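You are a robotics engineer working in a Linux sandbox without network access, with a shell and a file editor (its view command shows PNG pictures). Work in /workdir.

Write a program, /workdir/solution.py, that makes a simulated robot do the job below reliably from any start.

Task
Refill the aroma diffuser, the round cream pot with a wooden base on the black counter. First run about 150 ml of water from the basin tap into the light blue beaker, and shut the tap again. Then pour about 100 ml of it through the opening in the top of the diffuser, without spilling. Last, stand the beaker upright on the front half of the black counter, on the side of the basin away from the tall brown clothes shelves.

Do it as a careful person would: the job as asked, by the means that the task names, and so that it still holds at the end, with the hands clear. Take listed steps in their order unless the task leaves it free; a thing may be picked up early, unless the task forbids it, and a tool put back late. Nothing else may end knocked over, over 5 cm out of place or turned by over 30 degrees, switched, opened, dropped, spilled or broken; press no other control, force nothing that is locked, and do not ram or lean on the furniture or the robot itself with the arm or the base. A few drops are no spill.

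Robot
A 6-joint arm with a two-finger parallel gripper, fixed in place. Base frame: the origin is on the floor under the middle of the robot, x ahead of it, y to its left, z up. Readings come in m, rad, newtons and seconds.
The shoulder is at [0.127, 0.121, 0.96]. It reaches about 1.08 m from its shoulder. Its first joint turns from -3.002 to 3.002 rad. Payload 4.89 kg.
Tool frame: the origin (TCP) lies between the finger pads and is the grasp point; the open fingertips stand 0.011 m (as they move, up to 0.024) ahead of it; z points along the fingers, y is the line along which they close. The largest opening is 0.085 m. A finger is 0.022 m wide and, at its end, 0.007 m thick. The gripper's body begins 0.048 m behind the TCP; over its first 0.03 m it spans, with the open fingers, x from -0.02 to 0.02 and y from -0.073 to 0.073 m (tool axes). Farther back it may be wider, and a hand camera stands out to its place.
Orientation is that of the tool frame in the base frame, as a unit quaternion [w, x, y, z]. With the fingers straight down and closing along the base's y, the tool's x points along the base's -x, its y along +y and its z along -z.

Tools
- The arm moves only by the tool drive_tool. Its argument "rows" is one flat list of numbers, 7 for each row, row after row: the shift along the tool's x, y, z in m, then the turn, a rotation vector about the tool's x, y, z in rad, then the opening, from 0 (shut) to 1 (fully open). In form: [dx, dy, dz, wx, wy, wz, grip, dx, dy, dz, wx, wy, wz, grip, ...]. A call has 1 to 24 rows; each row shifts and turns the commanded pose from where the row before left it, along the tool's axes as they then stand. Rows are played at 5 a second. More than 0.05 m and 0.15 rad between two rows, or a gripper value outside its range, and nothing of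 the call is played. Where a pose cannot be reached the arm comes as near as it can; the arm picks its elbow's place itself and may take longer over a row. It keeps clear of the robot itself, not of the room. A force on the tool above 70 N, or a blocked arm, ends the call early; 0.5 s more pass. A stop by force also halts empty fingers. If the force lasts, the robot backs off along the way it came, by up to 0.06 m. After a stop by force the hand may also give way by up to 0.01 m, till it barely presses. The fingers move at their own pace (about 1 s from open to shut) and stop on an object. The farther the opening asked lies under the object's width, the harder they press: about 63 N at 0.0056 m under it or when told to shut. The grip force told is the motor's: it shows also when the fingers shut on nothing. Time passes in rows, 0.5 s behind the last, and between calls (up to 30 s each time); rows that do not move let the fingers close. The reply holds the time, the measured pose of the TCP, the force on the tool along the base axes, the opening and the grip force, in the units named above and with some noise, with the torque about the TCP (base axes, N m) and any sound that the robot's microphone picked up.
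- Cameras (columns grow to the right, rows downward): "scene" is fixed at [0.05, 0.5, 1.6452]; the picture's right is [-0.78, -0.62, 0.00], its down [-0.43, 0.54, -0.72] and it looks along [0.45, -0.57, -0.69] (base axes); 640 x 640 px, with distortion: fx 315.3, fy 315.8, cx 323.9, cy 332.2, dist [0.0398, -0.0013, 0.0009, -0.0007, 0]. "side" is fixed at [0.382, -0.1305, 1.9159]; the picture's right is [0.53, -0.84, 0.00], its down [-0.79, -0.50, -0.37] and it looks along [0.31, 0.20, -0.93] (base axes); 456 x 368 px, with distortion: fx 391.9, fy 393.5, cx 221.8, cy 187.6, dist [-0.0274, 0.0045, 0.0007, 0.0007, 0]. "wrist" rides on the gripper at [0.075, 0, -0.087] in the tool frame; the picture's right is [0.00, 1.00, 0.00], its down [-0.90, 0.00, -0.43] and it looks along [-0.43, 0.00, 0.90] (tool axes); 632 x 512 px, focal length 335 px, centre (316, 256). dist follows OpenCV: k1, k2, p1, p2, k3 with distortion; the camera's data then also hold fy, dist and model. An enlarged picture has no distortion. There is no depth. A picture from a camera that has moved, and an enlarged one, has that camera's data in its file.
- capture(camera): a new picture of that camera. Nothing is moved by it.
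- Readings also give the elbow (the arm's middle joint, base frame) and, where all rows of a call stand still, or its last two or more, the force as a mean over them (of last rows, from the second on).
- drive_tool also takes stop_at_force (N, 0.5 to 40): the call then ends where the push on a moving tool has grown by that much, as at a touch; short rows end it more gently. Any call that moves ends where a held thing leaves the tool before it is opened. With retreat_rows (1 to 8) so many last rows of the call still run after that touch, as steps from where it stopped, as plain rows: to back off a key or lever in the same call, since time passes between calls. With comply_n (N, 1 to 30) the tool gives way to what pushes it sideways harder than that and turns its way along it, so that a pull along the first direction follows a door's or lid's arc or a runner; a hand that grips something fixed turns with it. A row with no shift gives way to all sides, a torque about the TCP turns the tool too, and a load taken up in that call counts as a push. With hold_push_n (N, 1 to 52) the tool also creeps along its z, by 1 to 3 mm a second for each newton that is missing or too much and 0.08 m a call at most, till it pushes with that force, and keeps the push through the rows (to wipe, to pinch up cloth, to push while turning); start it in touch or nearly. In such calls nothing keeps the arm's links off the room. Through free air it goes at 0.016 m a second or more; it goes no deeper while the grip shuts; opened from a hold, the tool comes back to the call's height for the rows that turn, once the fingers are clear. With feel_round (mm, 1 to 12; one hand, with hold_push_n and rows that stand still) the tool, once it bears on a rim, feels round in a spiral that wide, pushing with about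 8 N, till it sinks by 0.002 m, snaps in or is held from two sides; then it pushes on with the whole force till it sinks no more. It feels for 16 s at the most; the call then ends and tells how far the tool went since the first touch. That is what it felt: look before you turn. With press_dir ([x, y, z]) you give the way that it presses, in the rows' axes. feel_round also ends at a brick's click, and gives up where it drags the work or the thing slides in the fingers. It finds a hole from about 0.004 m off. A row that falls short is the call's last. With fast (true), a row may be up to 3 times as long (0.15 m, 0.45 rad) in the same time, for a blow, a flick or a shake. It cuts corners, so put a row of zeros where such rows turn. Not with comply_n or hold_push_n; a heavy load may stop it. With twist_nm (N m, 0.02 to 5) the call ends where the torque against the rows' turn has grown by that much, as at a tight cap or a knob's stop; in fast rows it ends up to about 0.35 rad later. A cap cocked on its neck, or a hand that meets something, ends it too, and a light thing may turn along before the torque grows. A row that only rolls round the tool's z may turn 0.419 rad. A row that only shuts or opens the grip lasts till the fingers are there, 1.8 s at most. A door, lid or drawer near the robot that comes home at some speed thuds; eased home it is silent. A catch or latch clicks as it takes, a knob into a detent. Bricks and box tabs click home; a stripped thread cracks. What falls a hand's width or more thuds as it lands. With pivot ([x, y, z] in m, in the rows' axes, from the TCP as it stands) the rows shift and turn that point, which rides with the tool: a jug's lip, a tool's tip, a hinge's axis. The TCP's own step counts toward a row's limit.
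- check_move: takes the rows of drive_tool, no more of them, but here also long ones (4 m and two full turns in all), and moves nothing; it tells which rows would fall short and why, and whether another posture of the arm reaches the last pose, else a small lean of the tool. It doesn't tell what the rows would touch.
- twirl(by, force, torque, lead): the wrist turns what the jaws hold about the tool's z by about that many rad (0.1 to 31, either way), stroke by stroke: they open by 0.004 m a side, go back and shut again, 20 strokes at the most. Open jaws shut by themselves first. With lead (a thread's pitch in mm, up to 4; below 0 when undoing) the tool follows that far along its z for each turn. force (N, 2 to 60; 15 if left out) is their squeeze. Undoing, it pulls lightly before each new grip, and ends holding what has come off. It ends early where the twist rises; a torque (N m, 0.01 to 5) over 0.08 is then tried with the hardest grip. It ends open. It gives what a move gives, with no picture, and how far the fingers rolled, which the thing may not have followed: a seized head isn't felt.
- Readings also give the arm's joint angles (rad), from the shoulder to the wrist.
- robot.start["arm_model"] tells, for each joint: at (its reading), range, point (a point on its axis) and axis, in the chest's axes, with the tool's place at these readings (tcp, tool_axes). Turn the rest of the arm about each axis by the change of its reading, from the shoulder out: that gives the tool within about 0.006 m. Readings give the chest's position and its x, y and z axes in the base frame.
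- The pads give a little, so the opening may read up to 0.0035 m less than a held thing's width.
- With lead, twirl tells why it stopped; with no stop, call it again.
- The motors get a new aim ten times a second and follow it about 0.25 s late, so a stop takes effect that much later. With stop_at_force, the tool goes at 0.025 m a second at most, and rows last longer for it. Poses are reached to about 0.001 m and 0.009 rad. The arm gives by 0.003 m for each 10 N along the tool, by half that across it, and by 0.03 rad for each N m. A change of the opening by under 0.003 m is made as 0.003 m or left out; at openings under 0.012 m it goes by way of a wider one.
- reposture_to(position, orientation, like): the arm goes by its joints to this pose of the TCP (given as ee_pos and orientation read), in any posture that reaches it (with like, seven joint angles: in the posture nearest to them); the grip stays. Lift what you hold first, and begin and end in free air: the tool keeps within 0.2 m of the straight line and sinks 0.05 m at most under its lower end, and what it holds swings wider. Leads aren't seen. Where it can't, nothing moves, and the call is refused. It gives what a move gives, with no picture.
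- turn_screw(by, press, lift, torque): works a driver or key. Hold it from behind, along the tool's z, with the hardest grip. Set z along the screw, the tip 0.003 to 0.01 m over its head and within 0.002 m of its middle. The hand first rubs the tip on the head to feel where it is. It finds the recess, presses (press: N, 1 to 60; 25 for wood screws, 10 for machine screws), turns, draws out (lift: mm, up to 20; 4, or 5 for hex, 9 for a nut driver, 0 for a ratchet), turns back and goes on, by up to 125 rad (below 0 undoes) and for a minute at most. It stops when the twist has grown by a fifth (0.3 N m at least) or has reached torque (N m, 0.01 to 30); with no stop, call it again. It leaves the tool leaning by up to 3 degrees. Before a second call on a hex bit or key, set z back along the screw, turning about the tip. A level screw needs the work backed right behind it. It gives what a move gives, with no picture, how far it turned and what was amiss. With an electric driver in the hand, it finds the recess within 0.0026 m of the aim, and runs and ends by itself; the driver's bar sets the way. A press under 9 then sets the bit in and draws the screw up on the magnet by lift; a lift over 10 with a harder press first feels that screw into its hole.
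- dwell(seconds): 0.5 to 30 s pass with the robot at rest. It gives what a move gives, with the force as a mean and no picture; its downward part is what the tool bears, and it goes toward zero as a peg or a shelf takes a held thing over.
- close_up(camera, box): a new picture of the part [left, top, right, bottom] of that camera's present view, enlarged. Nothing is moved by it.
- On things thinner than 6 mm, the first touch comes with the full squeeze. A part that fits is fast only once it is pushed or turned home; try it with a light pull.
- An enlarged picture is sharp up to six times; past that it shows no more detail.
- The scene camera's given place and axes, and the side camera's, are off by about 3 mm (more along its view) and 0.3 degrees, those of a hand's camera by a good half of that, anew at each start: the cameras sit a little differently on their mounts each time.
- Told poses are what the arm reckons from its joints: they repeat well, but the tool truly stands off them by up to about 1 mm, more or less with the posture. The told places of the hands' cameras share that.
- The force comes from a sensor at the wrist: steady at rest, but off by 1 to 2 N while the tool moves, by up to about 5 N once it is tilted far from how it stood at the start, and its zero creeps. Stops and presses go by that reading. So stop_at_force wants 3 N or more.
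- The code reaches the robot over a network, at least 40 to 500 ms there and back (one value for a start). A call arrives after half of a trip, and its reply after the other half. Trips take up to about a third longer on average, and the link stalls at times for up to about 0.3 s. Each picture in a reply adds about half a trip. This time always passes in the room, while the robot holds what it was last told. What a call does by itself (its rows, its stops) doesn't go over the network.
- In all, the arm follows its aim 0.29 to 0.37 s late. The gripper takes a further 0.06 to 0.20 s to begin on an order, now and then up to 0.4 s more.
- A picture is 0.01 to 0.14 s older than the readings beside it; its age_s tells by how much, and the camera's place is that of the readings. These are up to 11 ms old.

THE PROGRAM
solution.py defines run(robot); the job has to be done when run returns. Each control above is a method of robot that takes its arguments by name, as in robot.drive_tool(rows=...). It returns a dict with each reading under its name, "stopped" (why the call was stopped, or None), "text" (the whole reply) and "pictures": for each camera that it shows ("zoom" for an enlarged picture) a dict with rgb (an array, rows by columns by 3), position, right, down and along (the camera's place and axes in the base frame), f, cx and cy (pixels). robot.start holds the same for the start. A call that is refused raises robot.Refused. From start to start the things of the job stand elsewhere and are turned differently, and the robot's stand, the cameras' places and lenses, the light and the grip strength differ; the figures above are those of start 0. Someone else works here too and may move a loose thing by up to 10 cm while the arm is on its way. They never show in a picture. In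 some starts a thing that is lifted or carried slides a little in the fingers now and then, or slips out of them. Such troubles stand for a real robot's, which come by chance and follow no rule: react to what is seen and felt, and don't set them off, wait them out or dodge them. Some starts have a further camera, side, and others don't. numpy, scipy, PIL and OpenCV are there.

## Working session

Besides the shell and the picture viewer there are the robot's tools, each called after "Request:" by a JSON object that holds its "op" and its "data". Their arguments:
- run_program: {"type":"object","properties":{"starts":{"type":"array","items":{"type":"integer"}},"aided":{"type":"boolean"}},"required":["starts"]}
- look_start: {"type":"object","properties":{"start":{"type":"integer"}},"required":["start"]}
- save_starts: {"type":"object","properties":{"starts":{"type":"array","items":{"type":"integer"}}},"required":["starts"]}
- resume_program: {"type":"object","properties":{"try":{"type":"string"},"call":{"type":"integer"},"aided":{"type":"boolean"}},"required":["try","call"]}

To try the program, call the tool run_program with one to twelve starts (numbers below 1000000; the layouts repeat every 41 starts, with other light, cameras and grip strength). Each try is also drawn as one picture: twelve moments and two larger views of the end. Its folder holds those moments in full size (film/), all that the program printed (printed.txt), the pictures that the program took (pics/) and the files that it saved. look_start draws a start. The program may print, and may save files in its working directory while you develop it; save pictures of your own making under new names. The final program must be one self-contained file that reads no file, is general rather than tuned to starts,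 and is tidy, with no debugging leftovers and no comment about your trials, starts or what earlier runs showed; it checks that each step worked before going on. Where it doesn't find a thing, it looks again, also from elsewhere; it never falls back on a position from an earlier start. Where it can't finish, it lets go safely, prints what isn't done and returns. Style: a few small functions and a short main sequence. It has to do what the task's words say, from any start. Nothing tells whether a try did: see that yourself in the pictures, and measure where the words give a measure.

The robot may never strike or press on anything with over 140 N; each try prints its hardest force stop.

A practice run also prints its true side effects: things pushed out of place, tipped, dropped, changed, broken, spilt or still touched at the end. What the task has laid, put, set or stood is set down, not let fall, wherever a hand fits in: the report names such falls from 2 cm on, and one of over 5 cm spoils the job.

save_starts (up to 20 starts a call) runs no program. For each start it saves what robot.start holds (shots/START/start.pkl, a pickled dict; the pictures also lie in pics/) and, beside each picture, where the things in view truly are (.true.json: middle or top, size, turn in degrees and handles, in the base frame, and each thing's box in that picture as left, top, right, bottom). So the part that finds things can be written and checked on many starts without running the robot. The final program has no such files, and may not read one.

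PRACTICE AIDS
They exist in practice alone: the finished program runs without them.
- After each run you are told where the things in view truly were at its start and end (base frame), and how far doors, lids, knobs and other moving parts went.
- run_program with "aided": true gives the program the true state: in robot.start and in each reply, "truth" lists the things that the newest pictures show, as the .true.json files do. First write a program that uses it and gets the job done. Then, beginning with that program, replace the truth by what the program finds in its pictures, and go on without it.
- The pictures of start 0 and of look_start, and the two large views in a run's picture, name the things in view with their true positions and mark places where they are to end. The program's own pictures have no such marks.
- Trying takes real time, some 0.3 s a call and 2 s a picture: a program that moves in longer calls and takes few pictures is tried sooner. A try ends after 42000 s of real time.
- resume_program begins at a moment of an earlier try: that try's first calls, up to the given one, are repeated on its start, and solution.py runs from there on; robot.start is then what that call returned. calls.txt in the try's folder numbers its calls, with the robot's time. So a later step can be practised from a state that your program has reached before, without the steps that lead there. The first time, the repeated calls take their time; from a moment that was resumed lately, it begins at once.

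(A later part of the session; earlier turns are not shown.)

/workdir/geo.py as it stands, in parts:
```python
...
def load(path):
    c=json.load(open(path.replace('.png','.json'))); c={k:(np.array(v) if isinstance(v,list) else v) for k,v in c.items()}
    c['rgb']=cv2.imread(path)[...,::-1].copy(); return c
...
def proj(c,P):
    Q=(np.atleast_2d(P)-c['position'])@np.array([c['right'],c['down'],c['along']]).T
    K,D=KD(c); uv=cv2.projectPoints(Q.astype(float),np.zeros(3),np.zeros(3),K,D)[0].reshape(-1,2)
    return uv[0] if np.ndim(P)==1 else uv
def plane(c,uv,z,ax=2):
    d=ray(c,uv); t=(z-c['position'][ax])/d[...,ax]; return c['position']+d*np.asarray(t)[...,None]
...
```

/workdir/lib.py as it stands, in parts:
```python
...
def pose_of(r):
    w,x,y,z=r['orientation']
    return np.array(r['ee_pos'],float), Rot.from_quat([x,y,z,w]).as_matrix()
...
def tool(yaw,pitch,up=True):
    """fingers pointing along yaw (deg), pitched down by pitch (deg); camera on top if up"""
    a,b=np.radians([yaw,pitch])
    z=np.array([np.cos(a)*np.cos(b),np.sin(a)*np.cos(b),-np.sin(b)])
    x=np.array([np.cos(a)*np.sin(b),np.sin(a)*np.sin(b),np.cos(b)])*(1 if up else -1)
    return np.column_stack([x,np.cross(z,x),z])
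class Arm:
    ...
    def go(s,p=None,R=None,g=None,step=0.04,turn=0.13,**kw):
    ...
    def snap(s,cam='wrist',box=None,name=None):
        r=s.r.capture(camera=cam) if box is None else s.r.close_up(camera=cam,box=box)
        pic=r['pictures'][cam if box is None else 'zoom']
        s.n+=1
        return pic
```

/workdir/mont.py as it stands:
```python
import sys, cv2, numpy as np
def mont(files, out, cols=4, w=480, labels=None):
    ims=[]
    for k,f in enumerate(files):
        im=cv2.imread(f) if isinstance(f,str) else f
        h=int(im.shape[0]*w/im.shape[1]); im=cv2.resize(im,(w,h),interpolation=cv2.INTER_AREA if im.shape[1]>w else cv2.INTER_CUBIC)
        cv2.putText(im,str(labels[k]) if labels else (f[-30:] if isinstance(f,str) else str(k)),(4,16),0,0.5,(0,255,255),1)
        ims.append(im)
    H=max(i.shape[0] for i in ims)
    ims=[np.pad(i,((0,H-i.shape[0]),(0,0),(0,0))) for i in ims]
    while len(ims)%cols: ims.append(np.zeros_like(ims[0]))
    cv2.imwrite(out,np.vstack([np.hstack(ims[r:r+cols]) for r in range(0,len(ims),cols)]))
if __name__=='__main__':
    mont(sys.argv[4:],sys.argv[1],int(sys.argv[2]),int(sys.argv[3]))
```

View /workdir/view/a.png

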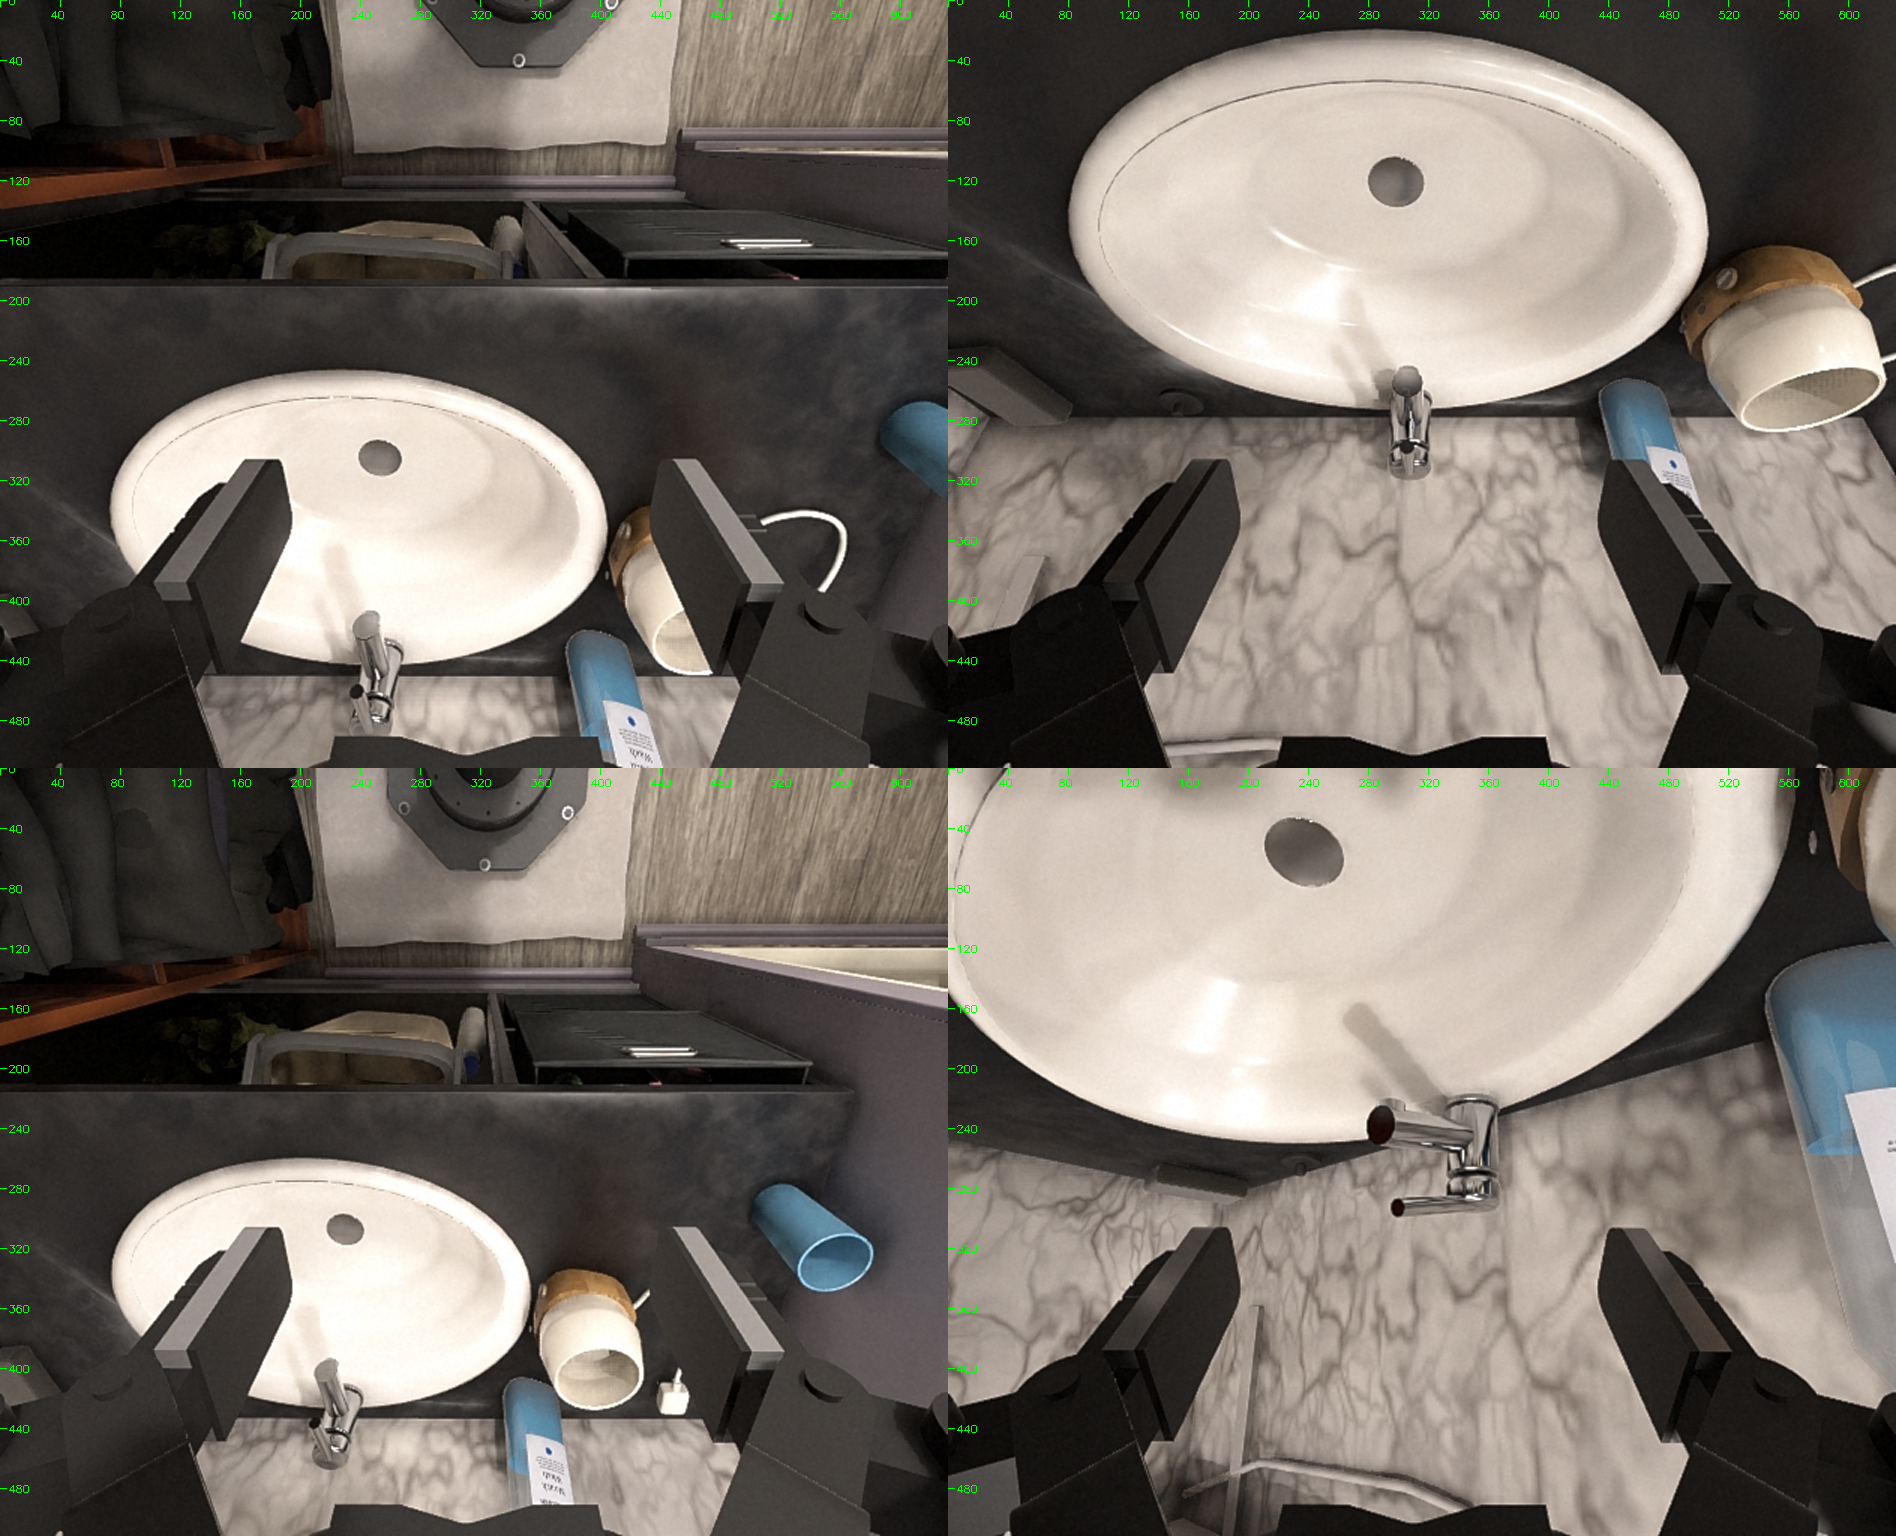

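```bash
cd /workdir; python3 -c "
from geo import *
np.set_printoptions(precision=3,suppress=True)
d='runs/004_start0/pics/'
c0,c2,c4,c7,c9,c11=[load(d+f'{i:03d}_wrist.png') for i in (0,2,4,7,9,11)]
print('front edge',plane(c0,[(20,214),(300,214),(567,216)],.9),plane(c2,[(20,189),(600,191)],.9))
print('back edge',plane(c4,[(30,277),(300,277),(607,277)],.9))
print('wall left',plane(c0,[(567,216),(520,370)],.9))
print('wall foot',plane(c0,[(423,107),(424,130),(421,140),(428,118),(630,107)],.0),plane(c2,[(453,86),(452,117)],0.))
print('wall edge', plane(c0,[(428,118),(630,170)],0.385,1), plane(c0,[(440,120),(630,150)],0.385,1))
print('rim',plane(c4,[(80,140),(506,150),(290,19),(300,273)],.91))
print('inner line',plane(c4,[(100,150),(487,160),(290,54)],.89))
print('flat',plane(c4,[(204,130),(397,130),(290,62),(300,180),(215,152)],.775))
print('shelves', plane(c0,[(0,165),(0,182),(205,122)],-0.45,1), plane(c0,[(205,122),(210,125)],0.0), plane(c2,[(220,100),(222,108)],0.0))
"
python3 mont.py view/a.png 3 640 shots/{6,16,19,20,22,25}/pics/000_scene.png
```

```text
front edge [[ 0.484 -0.509  0.9  ]
 [ 0.483 -0.055  0.9  ]
 [ 0.486  0.38   0.9  ]] [[ 0.485 -0.491  0.9  ]
 [ 0.487  0.274  0.9  ]]
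back edge [[ 1.004 -0.755  0.9  ]
 [ 1.005 -0.229  0.9  ]
 [ 1.005  0.375  0.9  ]]
wall left [[0.486 0.38  0.9  ]
 [0.817 0.391 0.9  ]]
wall foot [[0.347 0.385 0.   ]
 [0.431 0.401 0.   ]
 [0.468 0.394 0.   ]
 [0.386 0.411 0.   ]
 [0.345 1.187 0.   ]] [[0.339 0.387 0.   ]
 [0.441 0.401 0.   ]]
wall edge [[0.382 0.385 0.082]
 [0.398 0.385 0.972]] [[0.381 0.385 0.215]
 [0.374 0.385 0.961]]
rim [[ 0.683 -0.47   0.91 ]
 [ 0.695  0.026  0.91 ]
 [ 0.561 -0.222  0.91 ]
 [ 0.973 -0.228  0.91 ]]
inner line [[ 0.712 -0.47   0.89 ]
 [ 0.727  0.022  0.89 ]
 [ 0.599 -0.225  0.89 ]]
flat [[ 0.764 -0.375  0.775]
 [ 0.763 -0.071  0.775]
 [ 0.661 -0.234  0.775]
 [ 0.868 -0.228  0.775]
 [ 0.806 -0.368  0.775]]
shelves [[ 0.395 -0.45   0.965]
 [ 0.415 -0.45   0.974]
 [ 0.399 -0.45   0.056]] [[ 0.403 -0.467  0.   ]
 [ 0.414 -0.449  0.   ]] [[ 0.386 -0.448  0.   ]
 [ 0.412 -0.444  0.   ]]
```

View /workdir/runs/004_start0/film.png

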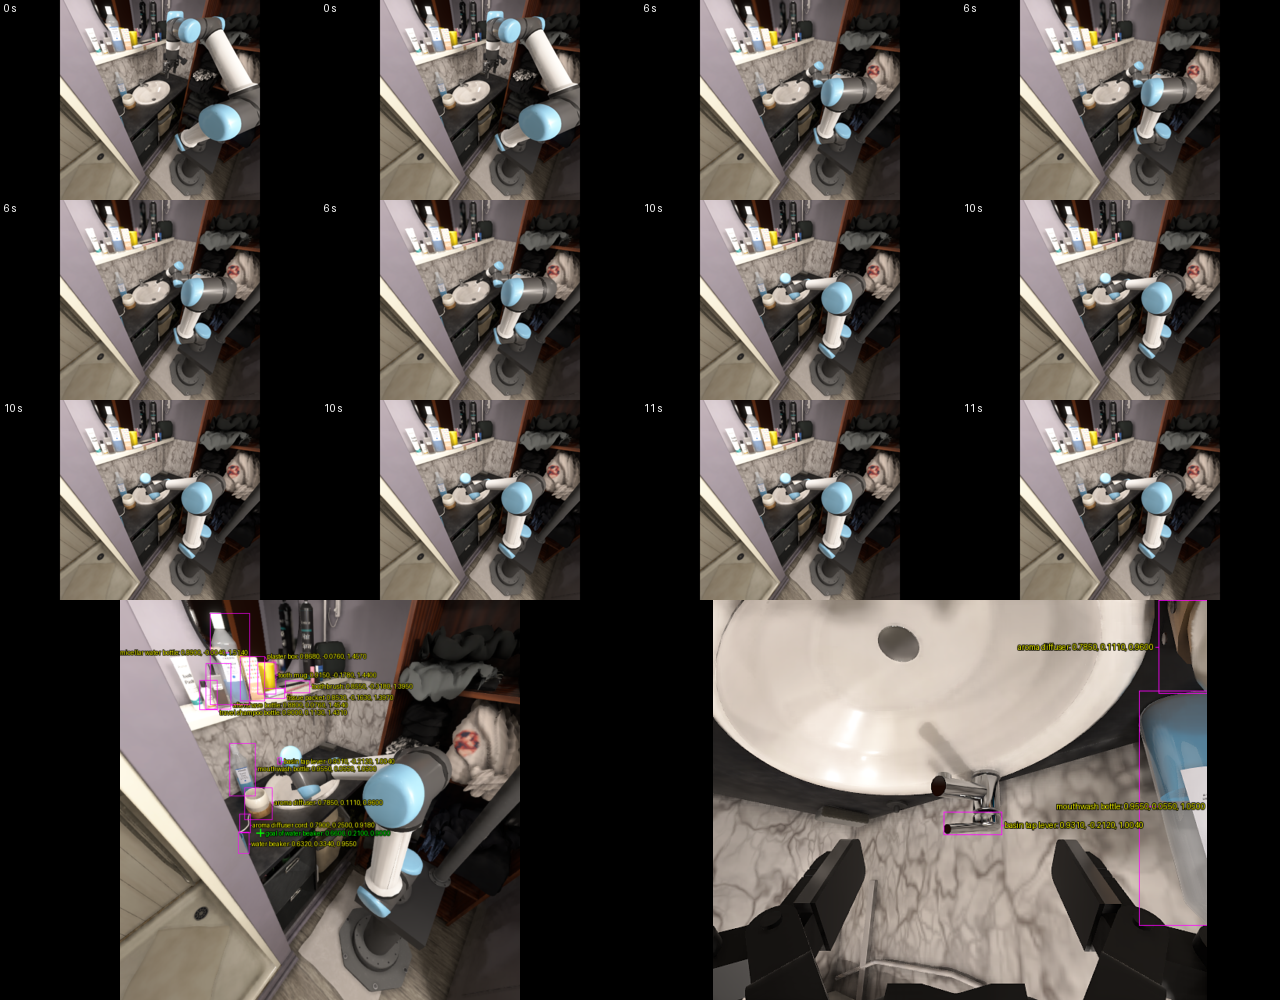

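```bash
cd /workdir; cat shots/10/pics/000_scene.json; cat > ex2.py <<'E'
def project(c,P):
    q=np.array(P)-c['position']; z=q@c['along']
    return np.array([c['cx']+c['f']*(q@c['right'])/z, c['cy']+c['f']*(q@c['down'])/z])
def run(robot):
    a=Arm(robot); sc=robot.start['pictures']['scene']
    log=[]
    p=np.array([0.42,0.12,1.33])
    v=p-sc['position']; yaw=np.degrees(np.arctan2(v[1],v[0]))
    for dy,g in [(0,1),(90,1),(180,1),(90,0.8),(0,0.8),(0,0.0)]:
        if dy==180: a.go(p,tool(yaw+135,90,False))
        a.go(p,tool(yaw+dy,90,False),g=g); a.go(); a.go()
        u,w=project(sc,p+[0,0,0.09])
        pic=a.snap('scene',[int(u-90),int(w-90),int(u+90),int(w+90)])
        log.append((pose_of(a.last),pic,a.last['joint angles']))
    pic=a.snap('scene'); log.append((pose_of(a.last),pic,a.last['joint angles']))
    for k in range(3):
        r=robot.dwell(seconds=2+4*k); print(r['text']); print({k:v for k,v in r.items() if k not in('text','truth')})
    print(robot.check_move(rows=[0,0,0.1,0,0,0,1]))
    pickle.dump(log,open('hand.pkl','wb'))
E
cat lib.py ex2.py > solution.py
```

```text
{"position": [0.05, 0.5, 1.4851], "right": [-0.4702, -0.8825, 0.0], "down": [-0.4751, 0.2531, -0.8427], "along": [0.7438, -0.3963, -0.5383], "f": 324.7, "cx": 323.9, "cy": 332.2, "fy": 325.2, "dist": [0.0398, -0.0013, 0.0009, -0.0007, 0], "model": "radial", "age_s": 0.044}
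```

Request:
{"op": "run_program", "data": {"starts": [10]}}

```text
start 10: the program ran to its end; ended at 53 s after 30 calls; force stops 0; side effects: none; picture: runs/005_start10/film.png
truly, at the start (base frame, m): water beaker middle [0.613, 0.304, 0.955], turned 74.0 degrees; aroma diffuser middle [0.524, 0.12, 0.96], turned -81.0 degrees; black basin top top [0.61, 0.21, 0.9], turned -90.0 degrees; aroma diffuser mist button middle [0.459, 0.138, 0.924], slid to -0.0 (shut 0.0, open 0.003)
truly, at the end (base frame, m): water beaker middle [0.613, 0.304, 0.955], turned 74.0 degrees; aroma diffuser middle [0.524, 0.12, 0.96], turned -81.0 degrees; black basin top top [0.61, 0.21, 0.9], turned -90.0 degrees; aroma diffuser mist button middle [0.459, 0.138, 0.924], slid to -0.0 (shut 0.0, open 0.003); aftershave bottle middle [0.83, 0.076, 1.454], turned -110.0 degrees; travel shampoo bottle middle [0.85, 0.113, 1.431], turned -90.0 degrees
truly, parts that move: aroma diffuser mist button slides from 0 (shut) to 3 (open) mm: -0 at the start, -0 to -0 on the way, -0 at the end
 0.0, 1.246, 1.045, 1.571, 0.754]
elbow: [-0.0231, 0.01, 1.3772]
chest position: [-0.0001, -0.0, 0.96]
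chest axes: [[1.0, 0.0, 0.0], [0.0, 1.0, 0.0], [0.0, 0.0, 1.0]]
{'stopped': None, 'clock': 35.1, 'ee_pos': [0.4202, 0.1197, 1.33], 'orientation': [-0.001, 0.387, 0.922, 0.0], 'ft_force': [-0.1, 0.3, 0.1], 'mean force': [-0.11, 0.27, -0.13], 'torque': [-0.04, -0.06, 0.02], 'grip_width': 0.0, 'gripper_force': 43.5, 'joint angles': [-0.04, -0.199, 0.0, 1.246, 1.045, 1.571, 0.754], 'elbow': [-0.0231, 0.01, 1.3772], 'chest position': [-0.0001, -0.0, 0.96], 'chest axes': [[1.0, 0.0, 0.0], [0.0, 1.0, 0.0], [0.0, 0.0, 1.0]], 'pictures': {}}
clock: 41.9
ee_pos: [0.4202, 0.1197, 1.33]
orientation: [-0.001, 0.387, 0.922, 0.0]
ft_force: [-0.2, 0.3, -0.2]
mean force: [-0.12, 0.32, -0.14]
torque: [-0.04, -0.08, 0.01]
grip_width: 0.0
gripper_force: 43.2
joint angles: [-0.04, -0.199, 0.0, 1.246, 1.045, 1.571, 0.754]
elbow: [-0.0231, 0.01, 1.3772]
chest position: [-0.0001, -0.0, 0.96]
chest axes: [[1.0, 0.0, 0.0], [0.0, 1.0, 0.0], [0.0, 0.0, 1.0]]
{'stopped': None, 'clock': 41.9, 'ee_pos': [0.4202, 0.1197, 1.33], 'orientation': [-0.001, 0.387, 0.922, 0.0], 'ft_force': [-0.2, 0.3, -0.2], 'mean force': [-0.12, 0.32, -0.14], 'torque': [-0.04, -0.08, 0.01], 'grip_width': 0.0, 'gripper_force': 43.2, 'joint angles': [-0.04, -0.199, 0.0, 1.246, 1.045, 1.571, 0.754], 'elbow': [-0.0231, 0.01, 1.3772], 'chest position': [-0.0001, -0.0, 0.96], 'chest axes': [[1.0, 0.0, 0.0], [0.0, 1.0, 0.0], [0.0, 0.0, 1.0]], 'pictures': {}}
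clock: 52.5
ee_pos: [0.4202, 0.1197, 1.33]
orientation: [-0.001, 0.387, 0.922, 0.0]
ft_force: [0.0, 0.7, -0.4]
mean force: [-0.15, 0.35, -0.18]
torque: [-0.08, -0.04, 0.01]
grip_width: 0.0
gripper_force: 43.0
joint angles: [-0.04, -0.199, 0.0, 1.246, 1.045, 1.571, 0.754]
elbow: [-0.0231, 0.01, 1.3772]
chest position: [-0.0001, -0.0, 0.96]
chest axes: [[1.0, 0.0, 0.0], [0.0, 1.0, 0.0], [0.0, 0.0, 1.0]]
{'stopped': None, 'clock': 52.5, 'ee_pos': [0.4202, 0.1197, 1.33], 'orientation': [-0.001, 0.387, 0.922, 0.0], 'ft_force': [0.0, 0.7, -0.4], 'mean force': [-0.15, 0.35, -0.18], 'torque': [-0.08, -0.04, 0.01], 'grip_width': 0.0, 'gripper_force': 43.0, 'joint angles': [-0.04, -0.199, 0.0, 1.246, 1.045, 1.571, 0.754], 'elbow': [-0.0231, 0.01, 1.3772], 'chest position': [-0.0001, -0.0, 0.96], 'chest axes': [[1.0, 0.0, 0.0], [0.0, 1.0, 0.0], [0.0, 0.0, 1.0]], 'pictures': {}}
{'stopped': None, 'text': 'every row is in reach', 'every row is in reach': '', 'pictures': {}}
```

```bash
cd /workdir; ls runs/005_start10; cat > hand.py <<'E'
import pickle, numpy as np, cv2
from geo import *
from mont import mont
log=pickle.load(open('runs/005_start10/hand.pkl','rb'))
ims=[]
for k,((p,R),c,q) in enumerate(log[:6]):
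    im=c['rgb'][...,::-1].copy(); print(im.shape,q)
    ax=[1,0,1,0,1,1][k]
    for s in np.arange(-0.12,0.121,0.02):
        for z in np.arange(-0.24,0.021,0.02):
            v=np.zeros(3); v[ax]=s; v[2]=z
            u=proj(c,p+R@v)
            cv2.circle(im,(int(u[0]),int(u[1])),2 if abs(s)<1e-6 or abs(z*10-round(z*10))<1e-6 else 1,(0,0,255) if abs(s)<1e-6 or abs(z*10-round(z*10))<1e-6 else (0,255,0),-1)
    ims.append(im)
mont(ims,'view/a.png',3,640)
E
python3 hand.py
```

```text
calls.txt
film
film.png
hand.pkl
pics
printed.txt
solution.py
(640, 640, 3) [-0.04, -0.199, 0.0, 1.25, 1.047, 1.571, 0.761]
(640, 640, 3) [-0.038, -0.199, 0.0, 1.246, 1.045, 1.573, -0.81]
(640, 640, 3) [-0.037, -0.199, 0.0, 1.248, 1.049, 1.574, -2.375]
(640, 640, 3) [-0.038, -0.199, 0.0, 1.246, 1.047, 1.573, -0.812]
(640, 640, 3) [-0.04, -0.199, 0.0, 1.246, 1.045, 1.571, 0.754]
(640, 640, 3) [-0.04, -0.199, 0.0, 1.246, 1.045, 1.571, 0.754]
```

View /workdir/view/a.png

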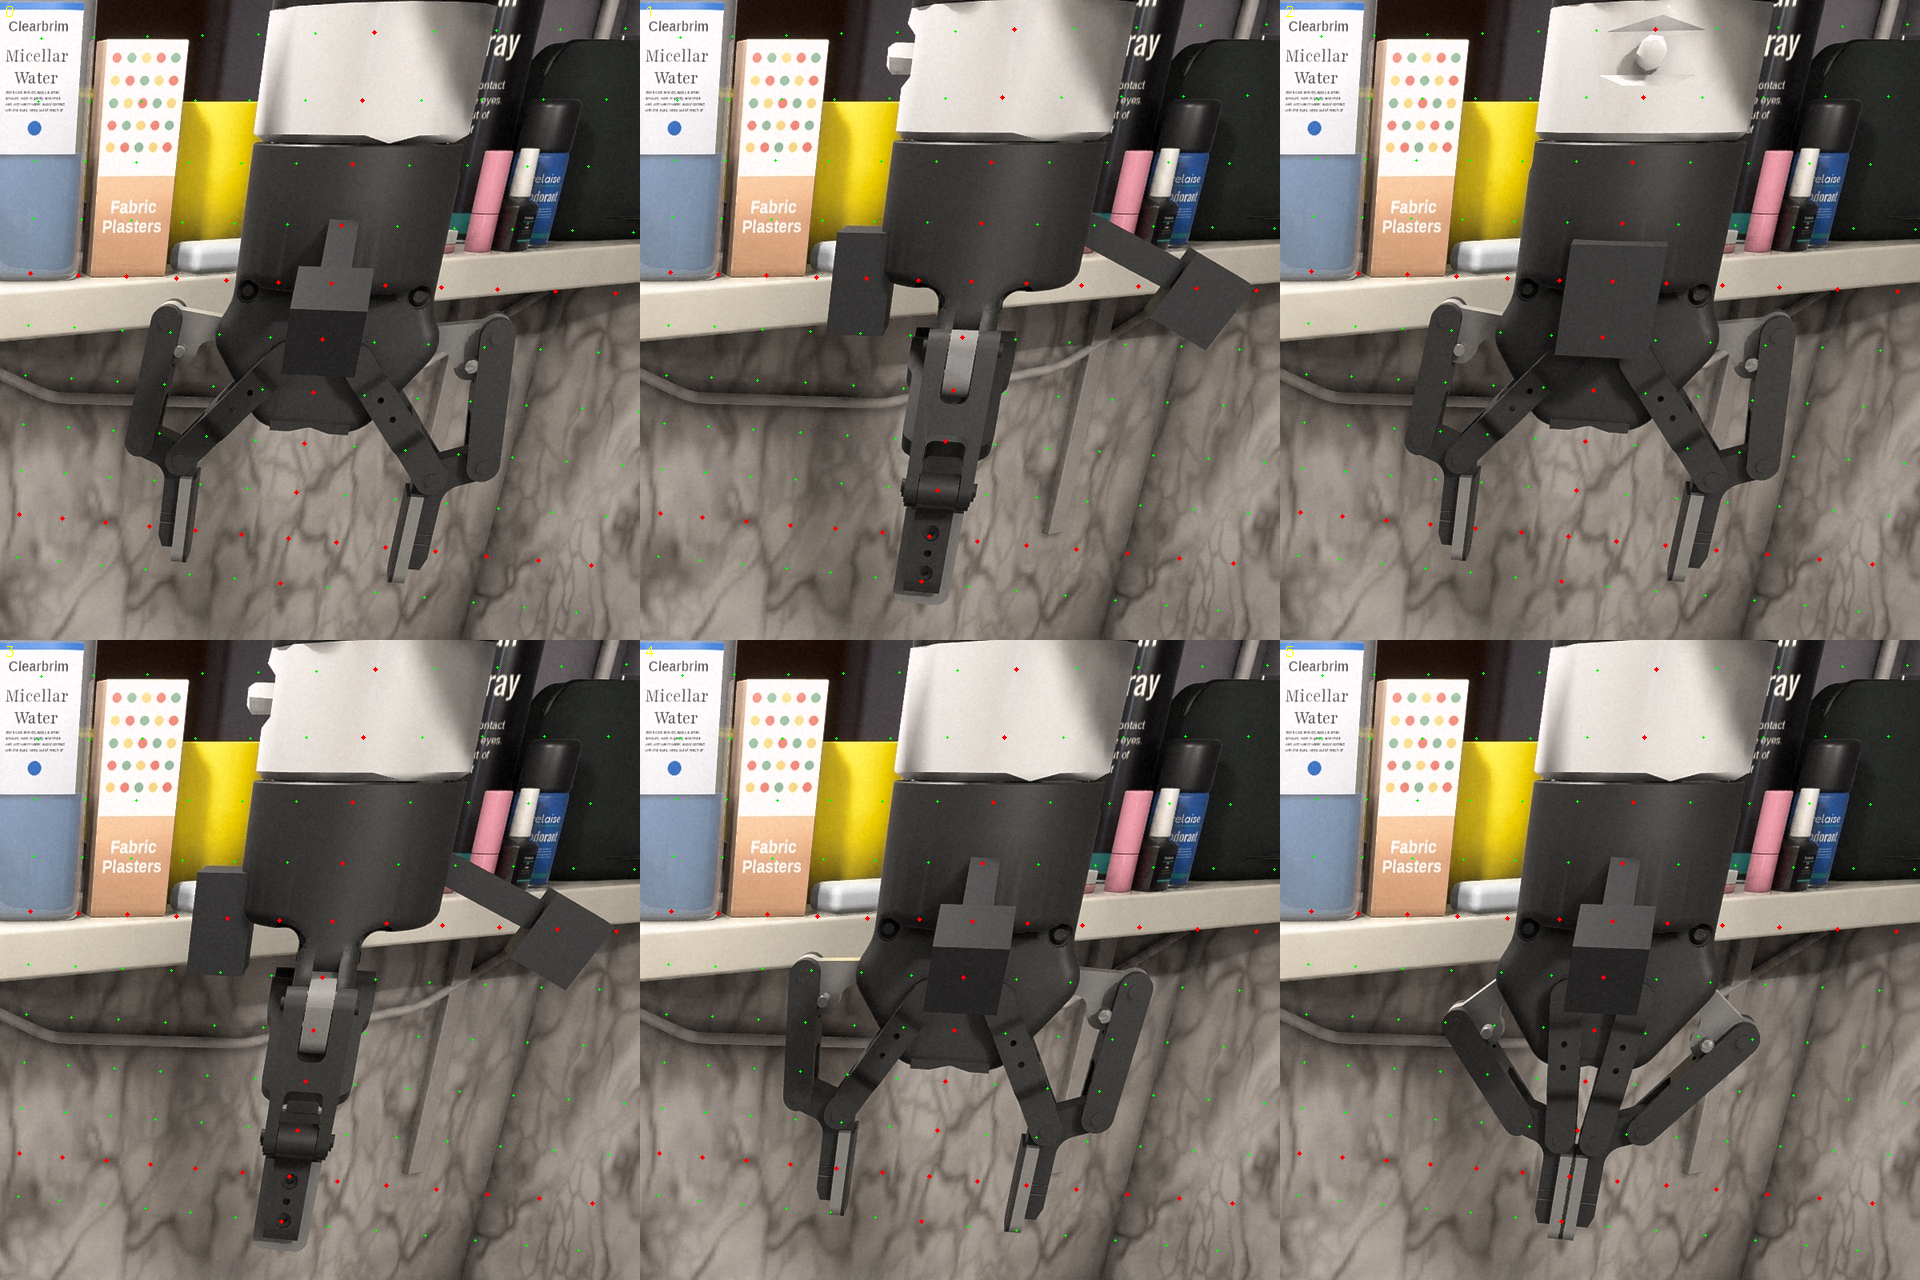

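```bash
cd /workdir; cat > ex3.py <<'E'
def T(r,name):
    for t in r.get('truth',[]):
        if t['name']==name: return t
def weigh(robot,tag,s=3):
    robot.dwell(seconds=0.5)
    r=robot.dwell(seconds=s); print('WEIGH',tag,r['mean force'],r['clock']); return r['mean force']
def run(robot):
    a=Arm(robot); st=robot.start
    B=np.array(T(st,'water beaker')['centre']); off=np.array(T(st,'black basin top')['top'])-[0.66,0.21,0.9]
    R=tool(0,60,False)
    g=np.array([B[0],B[1],0.985])
    a.go(g+[0,0,0.15],R); weigh(robot,'empty hand')
    a.go(g-0.07*R[:,2]); a.snap()
    a.go(g,step=0.02); a.snap()
    a.go(g=0.7); a.snap()
    a.go(g+[0,0,0.15]); weigh(robot,'empty beaker'); print(T(robot.capture(camera='wrist'),'water beaker'))
    s=np.array([0.825,-0.212,0])+off
    a.go(s+[-0.09,0,1.135]); weigh(robot,'empty beaker')
    a.go(s+[-0.09,0,0.90]); weigh(robot,'empty beaker')
    a.go(s+[0,0,0.895],step=0.02); weigh(robot,'empty beaker'); a.snap()
    a.go(s+[0,0,0.84],step=0.005,stop_at_force=4); print(a.last['text']); print(T(robot.capture(camera='wrist'),'water beaker'))
    held=a.p.copy()
    a.go(g=1.0); weigh(robot,'empty hand'); print(T(robot.capture(camera='wrist'),'water beaker'))
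    a.go(held-0.1*R[:,2],step=0.02); print(T(robot.capture(camera='wrist'),'water beaker'))
    piv=np.array([0.959,-0.212,0.988])+off; h=np.array([0.861,-0.212,1.027])+off
    a.go(h-0.1*R[:,2],g=0.5); a.snap()
    a.go(h,step=0.02); a.snap()
    a.go(g=0.0); r=robot.capture(camera='wrist'); print(T(r,'basin tap lever'))
    def lever(deg):
        Q=Rot.from_rotvec([0,np.radians(deg),0]).as_matrix()
        a.go(piv+Q@(h-piv),Q@R,turn=0.04); print(a.last['text'].split('\n')[-1])
        r=robot.capture(camera='wrist'); print(deg,T(r,'basin tap lever'),T(r,'water beaker'))
        sd=robot.start['pictures']['side']; q=s+[0,0,0.89]-sd['position']; z=q@sd['along']; u=sd['cx']+sd['f']*(q@sd['right'])/z; v=sd['cy']+sd['f']*(q@sd['down'])/z
        a.snap('side',[int(u-35),int(v-35),int(u+35),int(v+35)])
    for d in (2,4,6,8,0,-1): lever(d)
    a.go(g=0.5); a.go(h-0.1*R[:,2]); a.snap()
    a.go(s+[-0.02,0,1.10],tool(0,85,False),g=1); a.snap()
    a.go(held-0.1*R[:,2],R); a.go(held,step=0.02);  weigh(robot,'empty hand'); a.go(g=0.7)
    a.go(s+[0,0,0.895],step=0.01); weigh(robot,'full beaker'); 
    a.go(s+[-0.09,0,0.90],step=0.02); weigh(robot,'full beaker')
    a.go(s+[-0.09,0,1.135],step=0.02); weigh(robot,'full beaker');  print(T(robot.capture(camera='wrist'),'water beaker'))
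E
cat lib.py ex3.py > solution.py
```

```text
(no output)
```

Request:
{"op": "run_program", "data": {"starts": [2], "aided": true}}

```text
start 2: the program ran to its end; ended at 113 s after 75 calls; force stops 0; side effects: beaker tipped; picture: runs/006_start2/film.png
truly, at the start (base frame, m): water beaker middle [0.569, 0.224, 0.955], turned 56.0 degrees; aroma diffuser middle [0.75, 0.147, 0.96], turned 76.0 degrees; black basin top top [0.61, 0.21, 0.9], turned -90.0 degrees; crumpled trousers middle [0.222, -0.538, 1.09], turned 180.0 degrees; crumpled t-shirt middle [0.195, -0.539, 1.465], turned 180.0 degrees
truly, at the end (base frame, m): water beaker middle [0.702, -0.201, 0.809], turned 91.0 degrees; aroma diffuser middle [0.75, 0.147, 0.96], turned 76.0 degrees; black basin top top [0.61, 0.21, 0.9], turned -90.0 degrees; basin tap lever middle [0.881, -0.212, 1.004], turned to 0.0 degrees (shut 0.0, open 26.0); tissue packet middle [0.803, -0.163, 1.397], turned -89.0 degrees; toothbrush middle [0.805, -0.318, 1.395], turned -86.0 degrees; comb middle [0.87, -0.344, 1.389], turned -96.0 degrees; tooth mug middle [0.865, -0.178, 1.44], turned -90.0 degrees; mouthwash bottle middle [0.905, 0.055, 1.05], turned -115.0 degrees; plaster box middle [0.818, -0.076, 1.457], turned -112.0 degrees; lipstick middle [0.81, -0.437, 1.419], turned -90.0 degrees; nail varnish middle [0.802, -0.464, 1.424], turned -90.0 degrees; lipstick cap middle [0.81, -0.437, 1.437], turned -90.0 degrees; aroma diffuser mist button middle [0.802, 0.105, 0.924], slid to -0.0 (shut 0.0, open 0.003); basin plug middle [0.92, -0.495, 0.912], turned -90.0 degrees; micellar water bottle middle [0.84, -0.004, 1.514], turned -115.0 degrees
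truly, parts that move: second pink conditioner bottle cap turns from 0 (shut) to 150 (open) degrees: -0 at the start, -0 to -0 on the way, -0 at the end; basin tap lever turns from 0 (shut) to 26 (open) degrees: -0 at the start, -0 to 8.2 on the way, 0 at the end; bin flap turns from 0 (shut) to 80 (open) degrees: 74 at the start, 74 to 74 on the way, 74 at the end; aroma diffuser mist button slides from 0 (shut) to 3 (open) mm: -0 at the start, -0 to -0 on the way, -0 at the end
.0017] 0.0129 F [-0.7, -0.9, 6.2] T [0.12, 0.19, 0.1] w 0.0137 64.3 q [-0.529, 0.483, 0.0, 1.47, 2.421, 1.312, -0.466] t 73.8 []
chest axes: [[1.0, 0.0, 0.0001], [0.0, 1.0, 0.0], [-0.0001, 0.0, 1.0]]
-1 {'name': 'basin tap lever', 'centre': [0.881, -0.212, 1.004], 'handles': [[0.819, -0.212, 1.024]], 'moves': 'turns', 'axis': [0.0, 1.0, 0.0], 'pivot': [0.909, -0.212, 0.988], 'now': -0.0, 'shut_open': [0.0, 26.0]} {'name': 'water beaker', 'centre': [0.702, -0.201, 0.809], 'size': [0.072, 0.07, 0.11], 'yaw': 91.0, 'tilt': 87, 'foot_top_z': [0.759, 0.858]}
go [ 0.8103 -0.212   1.0253] err [ 0.0012 -0.0001  0.0017] 0.007 F [-2.0, -0.3, 0.3] T [0.07, -0.23, 0.03] w 0.0429 0.1 q [-0.529, 0.482, 0.0, 1.473, 2.426, 1.311, -0.466] t 76.8 []
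go [ 0.761  -0.212   1.1136] err [ 0.0012 -0.0006 -0.0006] 0.0073 F [-1.2, -0.7, -0.4] T [0.11, -0.16, 0.08] w 0.0429 0.0 q [-0.571, 0.312, 0.0, 1.484, 2.258, 1.292, -0.504] t 78.4 []
go [ 0.755 -0.212  1.1  ] err [0.0009 0.0005 0.0003] 0.0055 F [0.2, -0.1, -0.4] T [0.01, 0.03, 0.02] w 0.0851 0.1 q [-0.494, 0.499, 0.0, 1.07, 1.642, 1.529, -0.492] t 80.5 []
go [ 0.7249 -0.2117  0.9768] err [0.0009 0.0001 0.0006] 0.006 F [-1.9, -1.1, 0.3] T [0.17, -0.23, 0.12] w 0.0851 0.1 q [-0.6, 0.361, 0.0, 1.782, 2.583, 1.286, -0.536] t 82.8 []
go [ 0.7749 -0.2117  0.8902] err [-0.0002  0.0004  0.0005] 0.0072 F [-1.7, -0.6, 0.7] T [0.09, -0.2, 0.09] w 0.0851 0.0 q [-0.557, 0.579, 0.0, 1.712, 2.74, 1.302, -0.494] t 84.7 []
WEIGH empty hand [-1.85, -0.83, 1.69] 89.7
go [ 0.7749 -0.2117  0.8902] err [-0.0004  0.0004  0.0004] 0.0063 F [-2.2, -0.7, 0.2] T [0.08, -0.24, 0.08] w 0.0593 0.1 q [-0.557, 0.578, 0.0, 1.712, 2.74, 1.304, -0.494] t 91.3 []
go [ 0.775 -0.212  0.895] err [ 0.0005 -0.0003 -0.0001] 0.0063 F [-1.7, -0.3, -0.2] T [0.04, -0.23, 0.04] w 0.0593 0.0 q [-0.557, 0.572, 0.0, 1.707, 2.73, 1.304, -0.494] t 92.4 []
WEIGH full beaker [-1.59, -0.33, -0.24] 97.4
go [ 0.685 -0.212  0.9  ] err [-0.0001  0.0004  0.0006] 0.0054 F [-1.1, -0.8, -0.2] T [0.11, -0.14, 0.09] w 0.0593 0.1 q [-0.646, 0.405, 0.0, 1.967, 2.8, 1.265, -0.578] t 99.4 []
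WEIGH full beaker [-1.21, -1.0, -0.11] 104.4
go [ 0.685 -0.212  1.135] err [ 0.0009 -0.0003  0.0006] 0.0063 F [-1.0, -0.6, 0.0] T [0.1, -0.11, 0.06] w 0.0593 0.0 q [-0.646, 0.134, 0.0, 1.634, 2.192, 1.267, -0.578] t 107.8 []
WEIGH full beaker [-1.0, -0.8, -0.09] 112.8
{'name': 'water beaker', 'centre': [0.702, -0.201, 0.809], 'size': [0.072, 0.07, 0.11], 'yaw': 91.0, 'tilt': 87, 'foot_top_z': [0.759, 0.858]}
```

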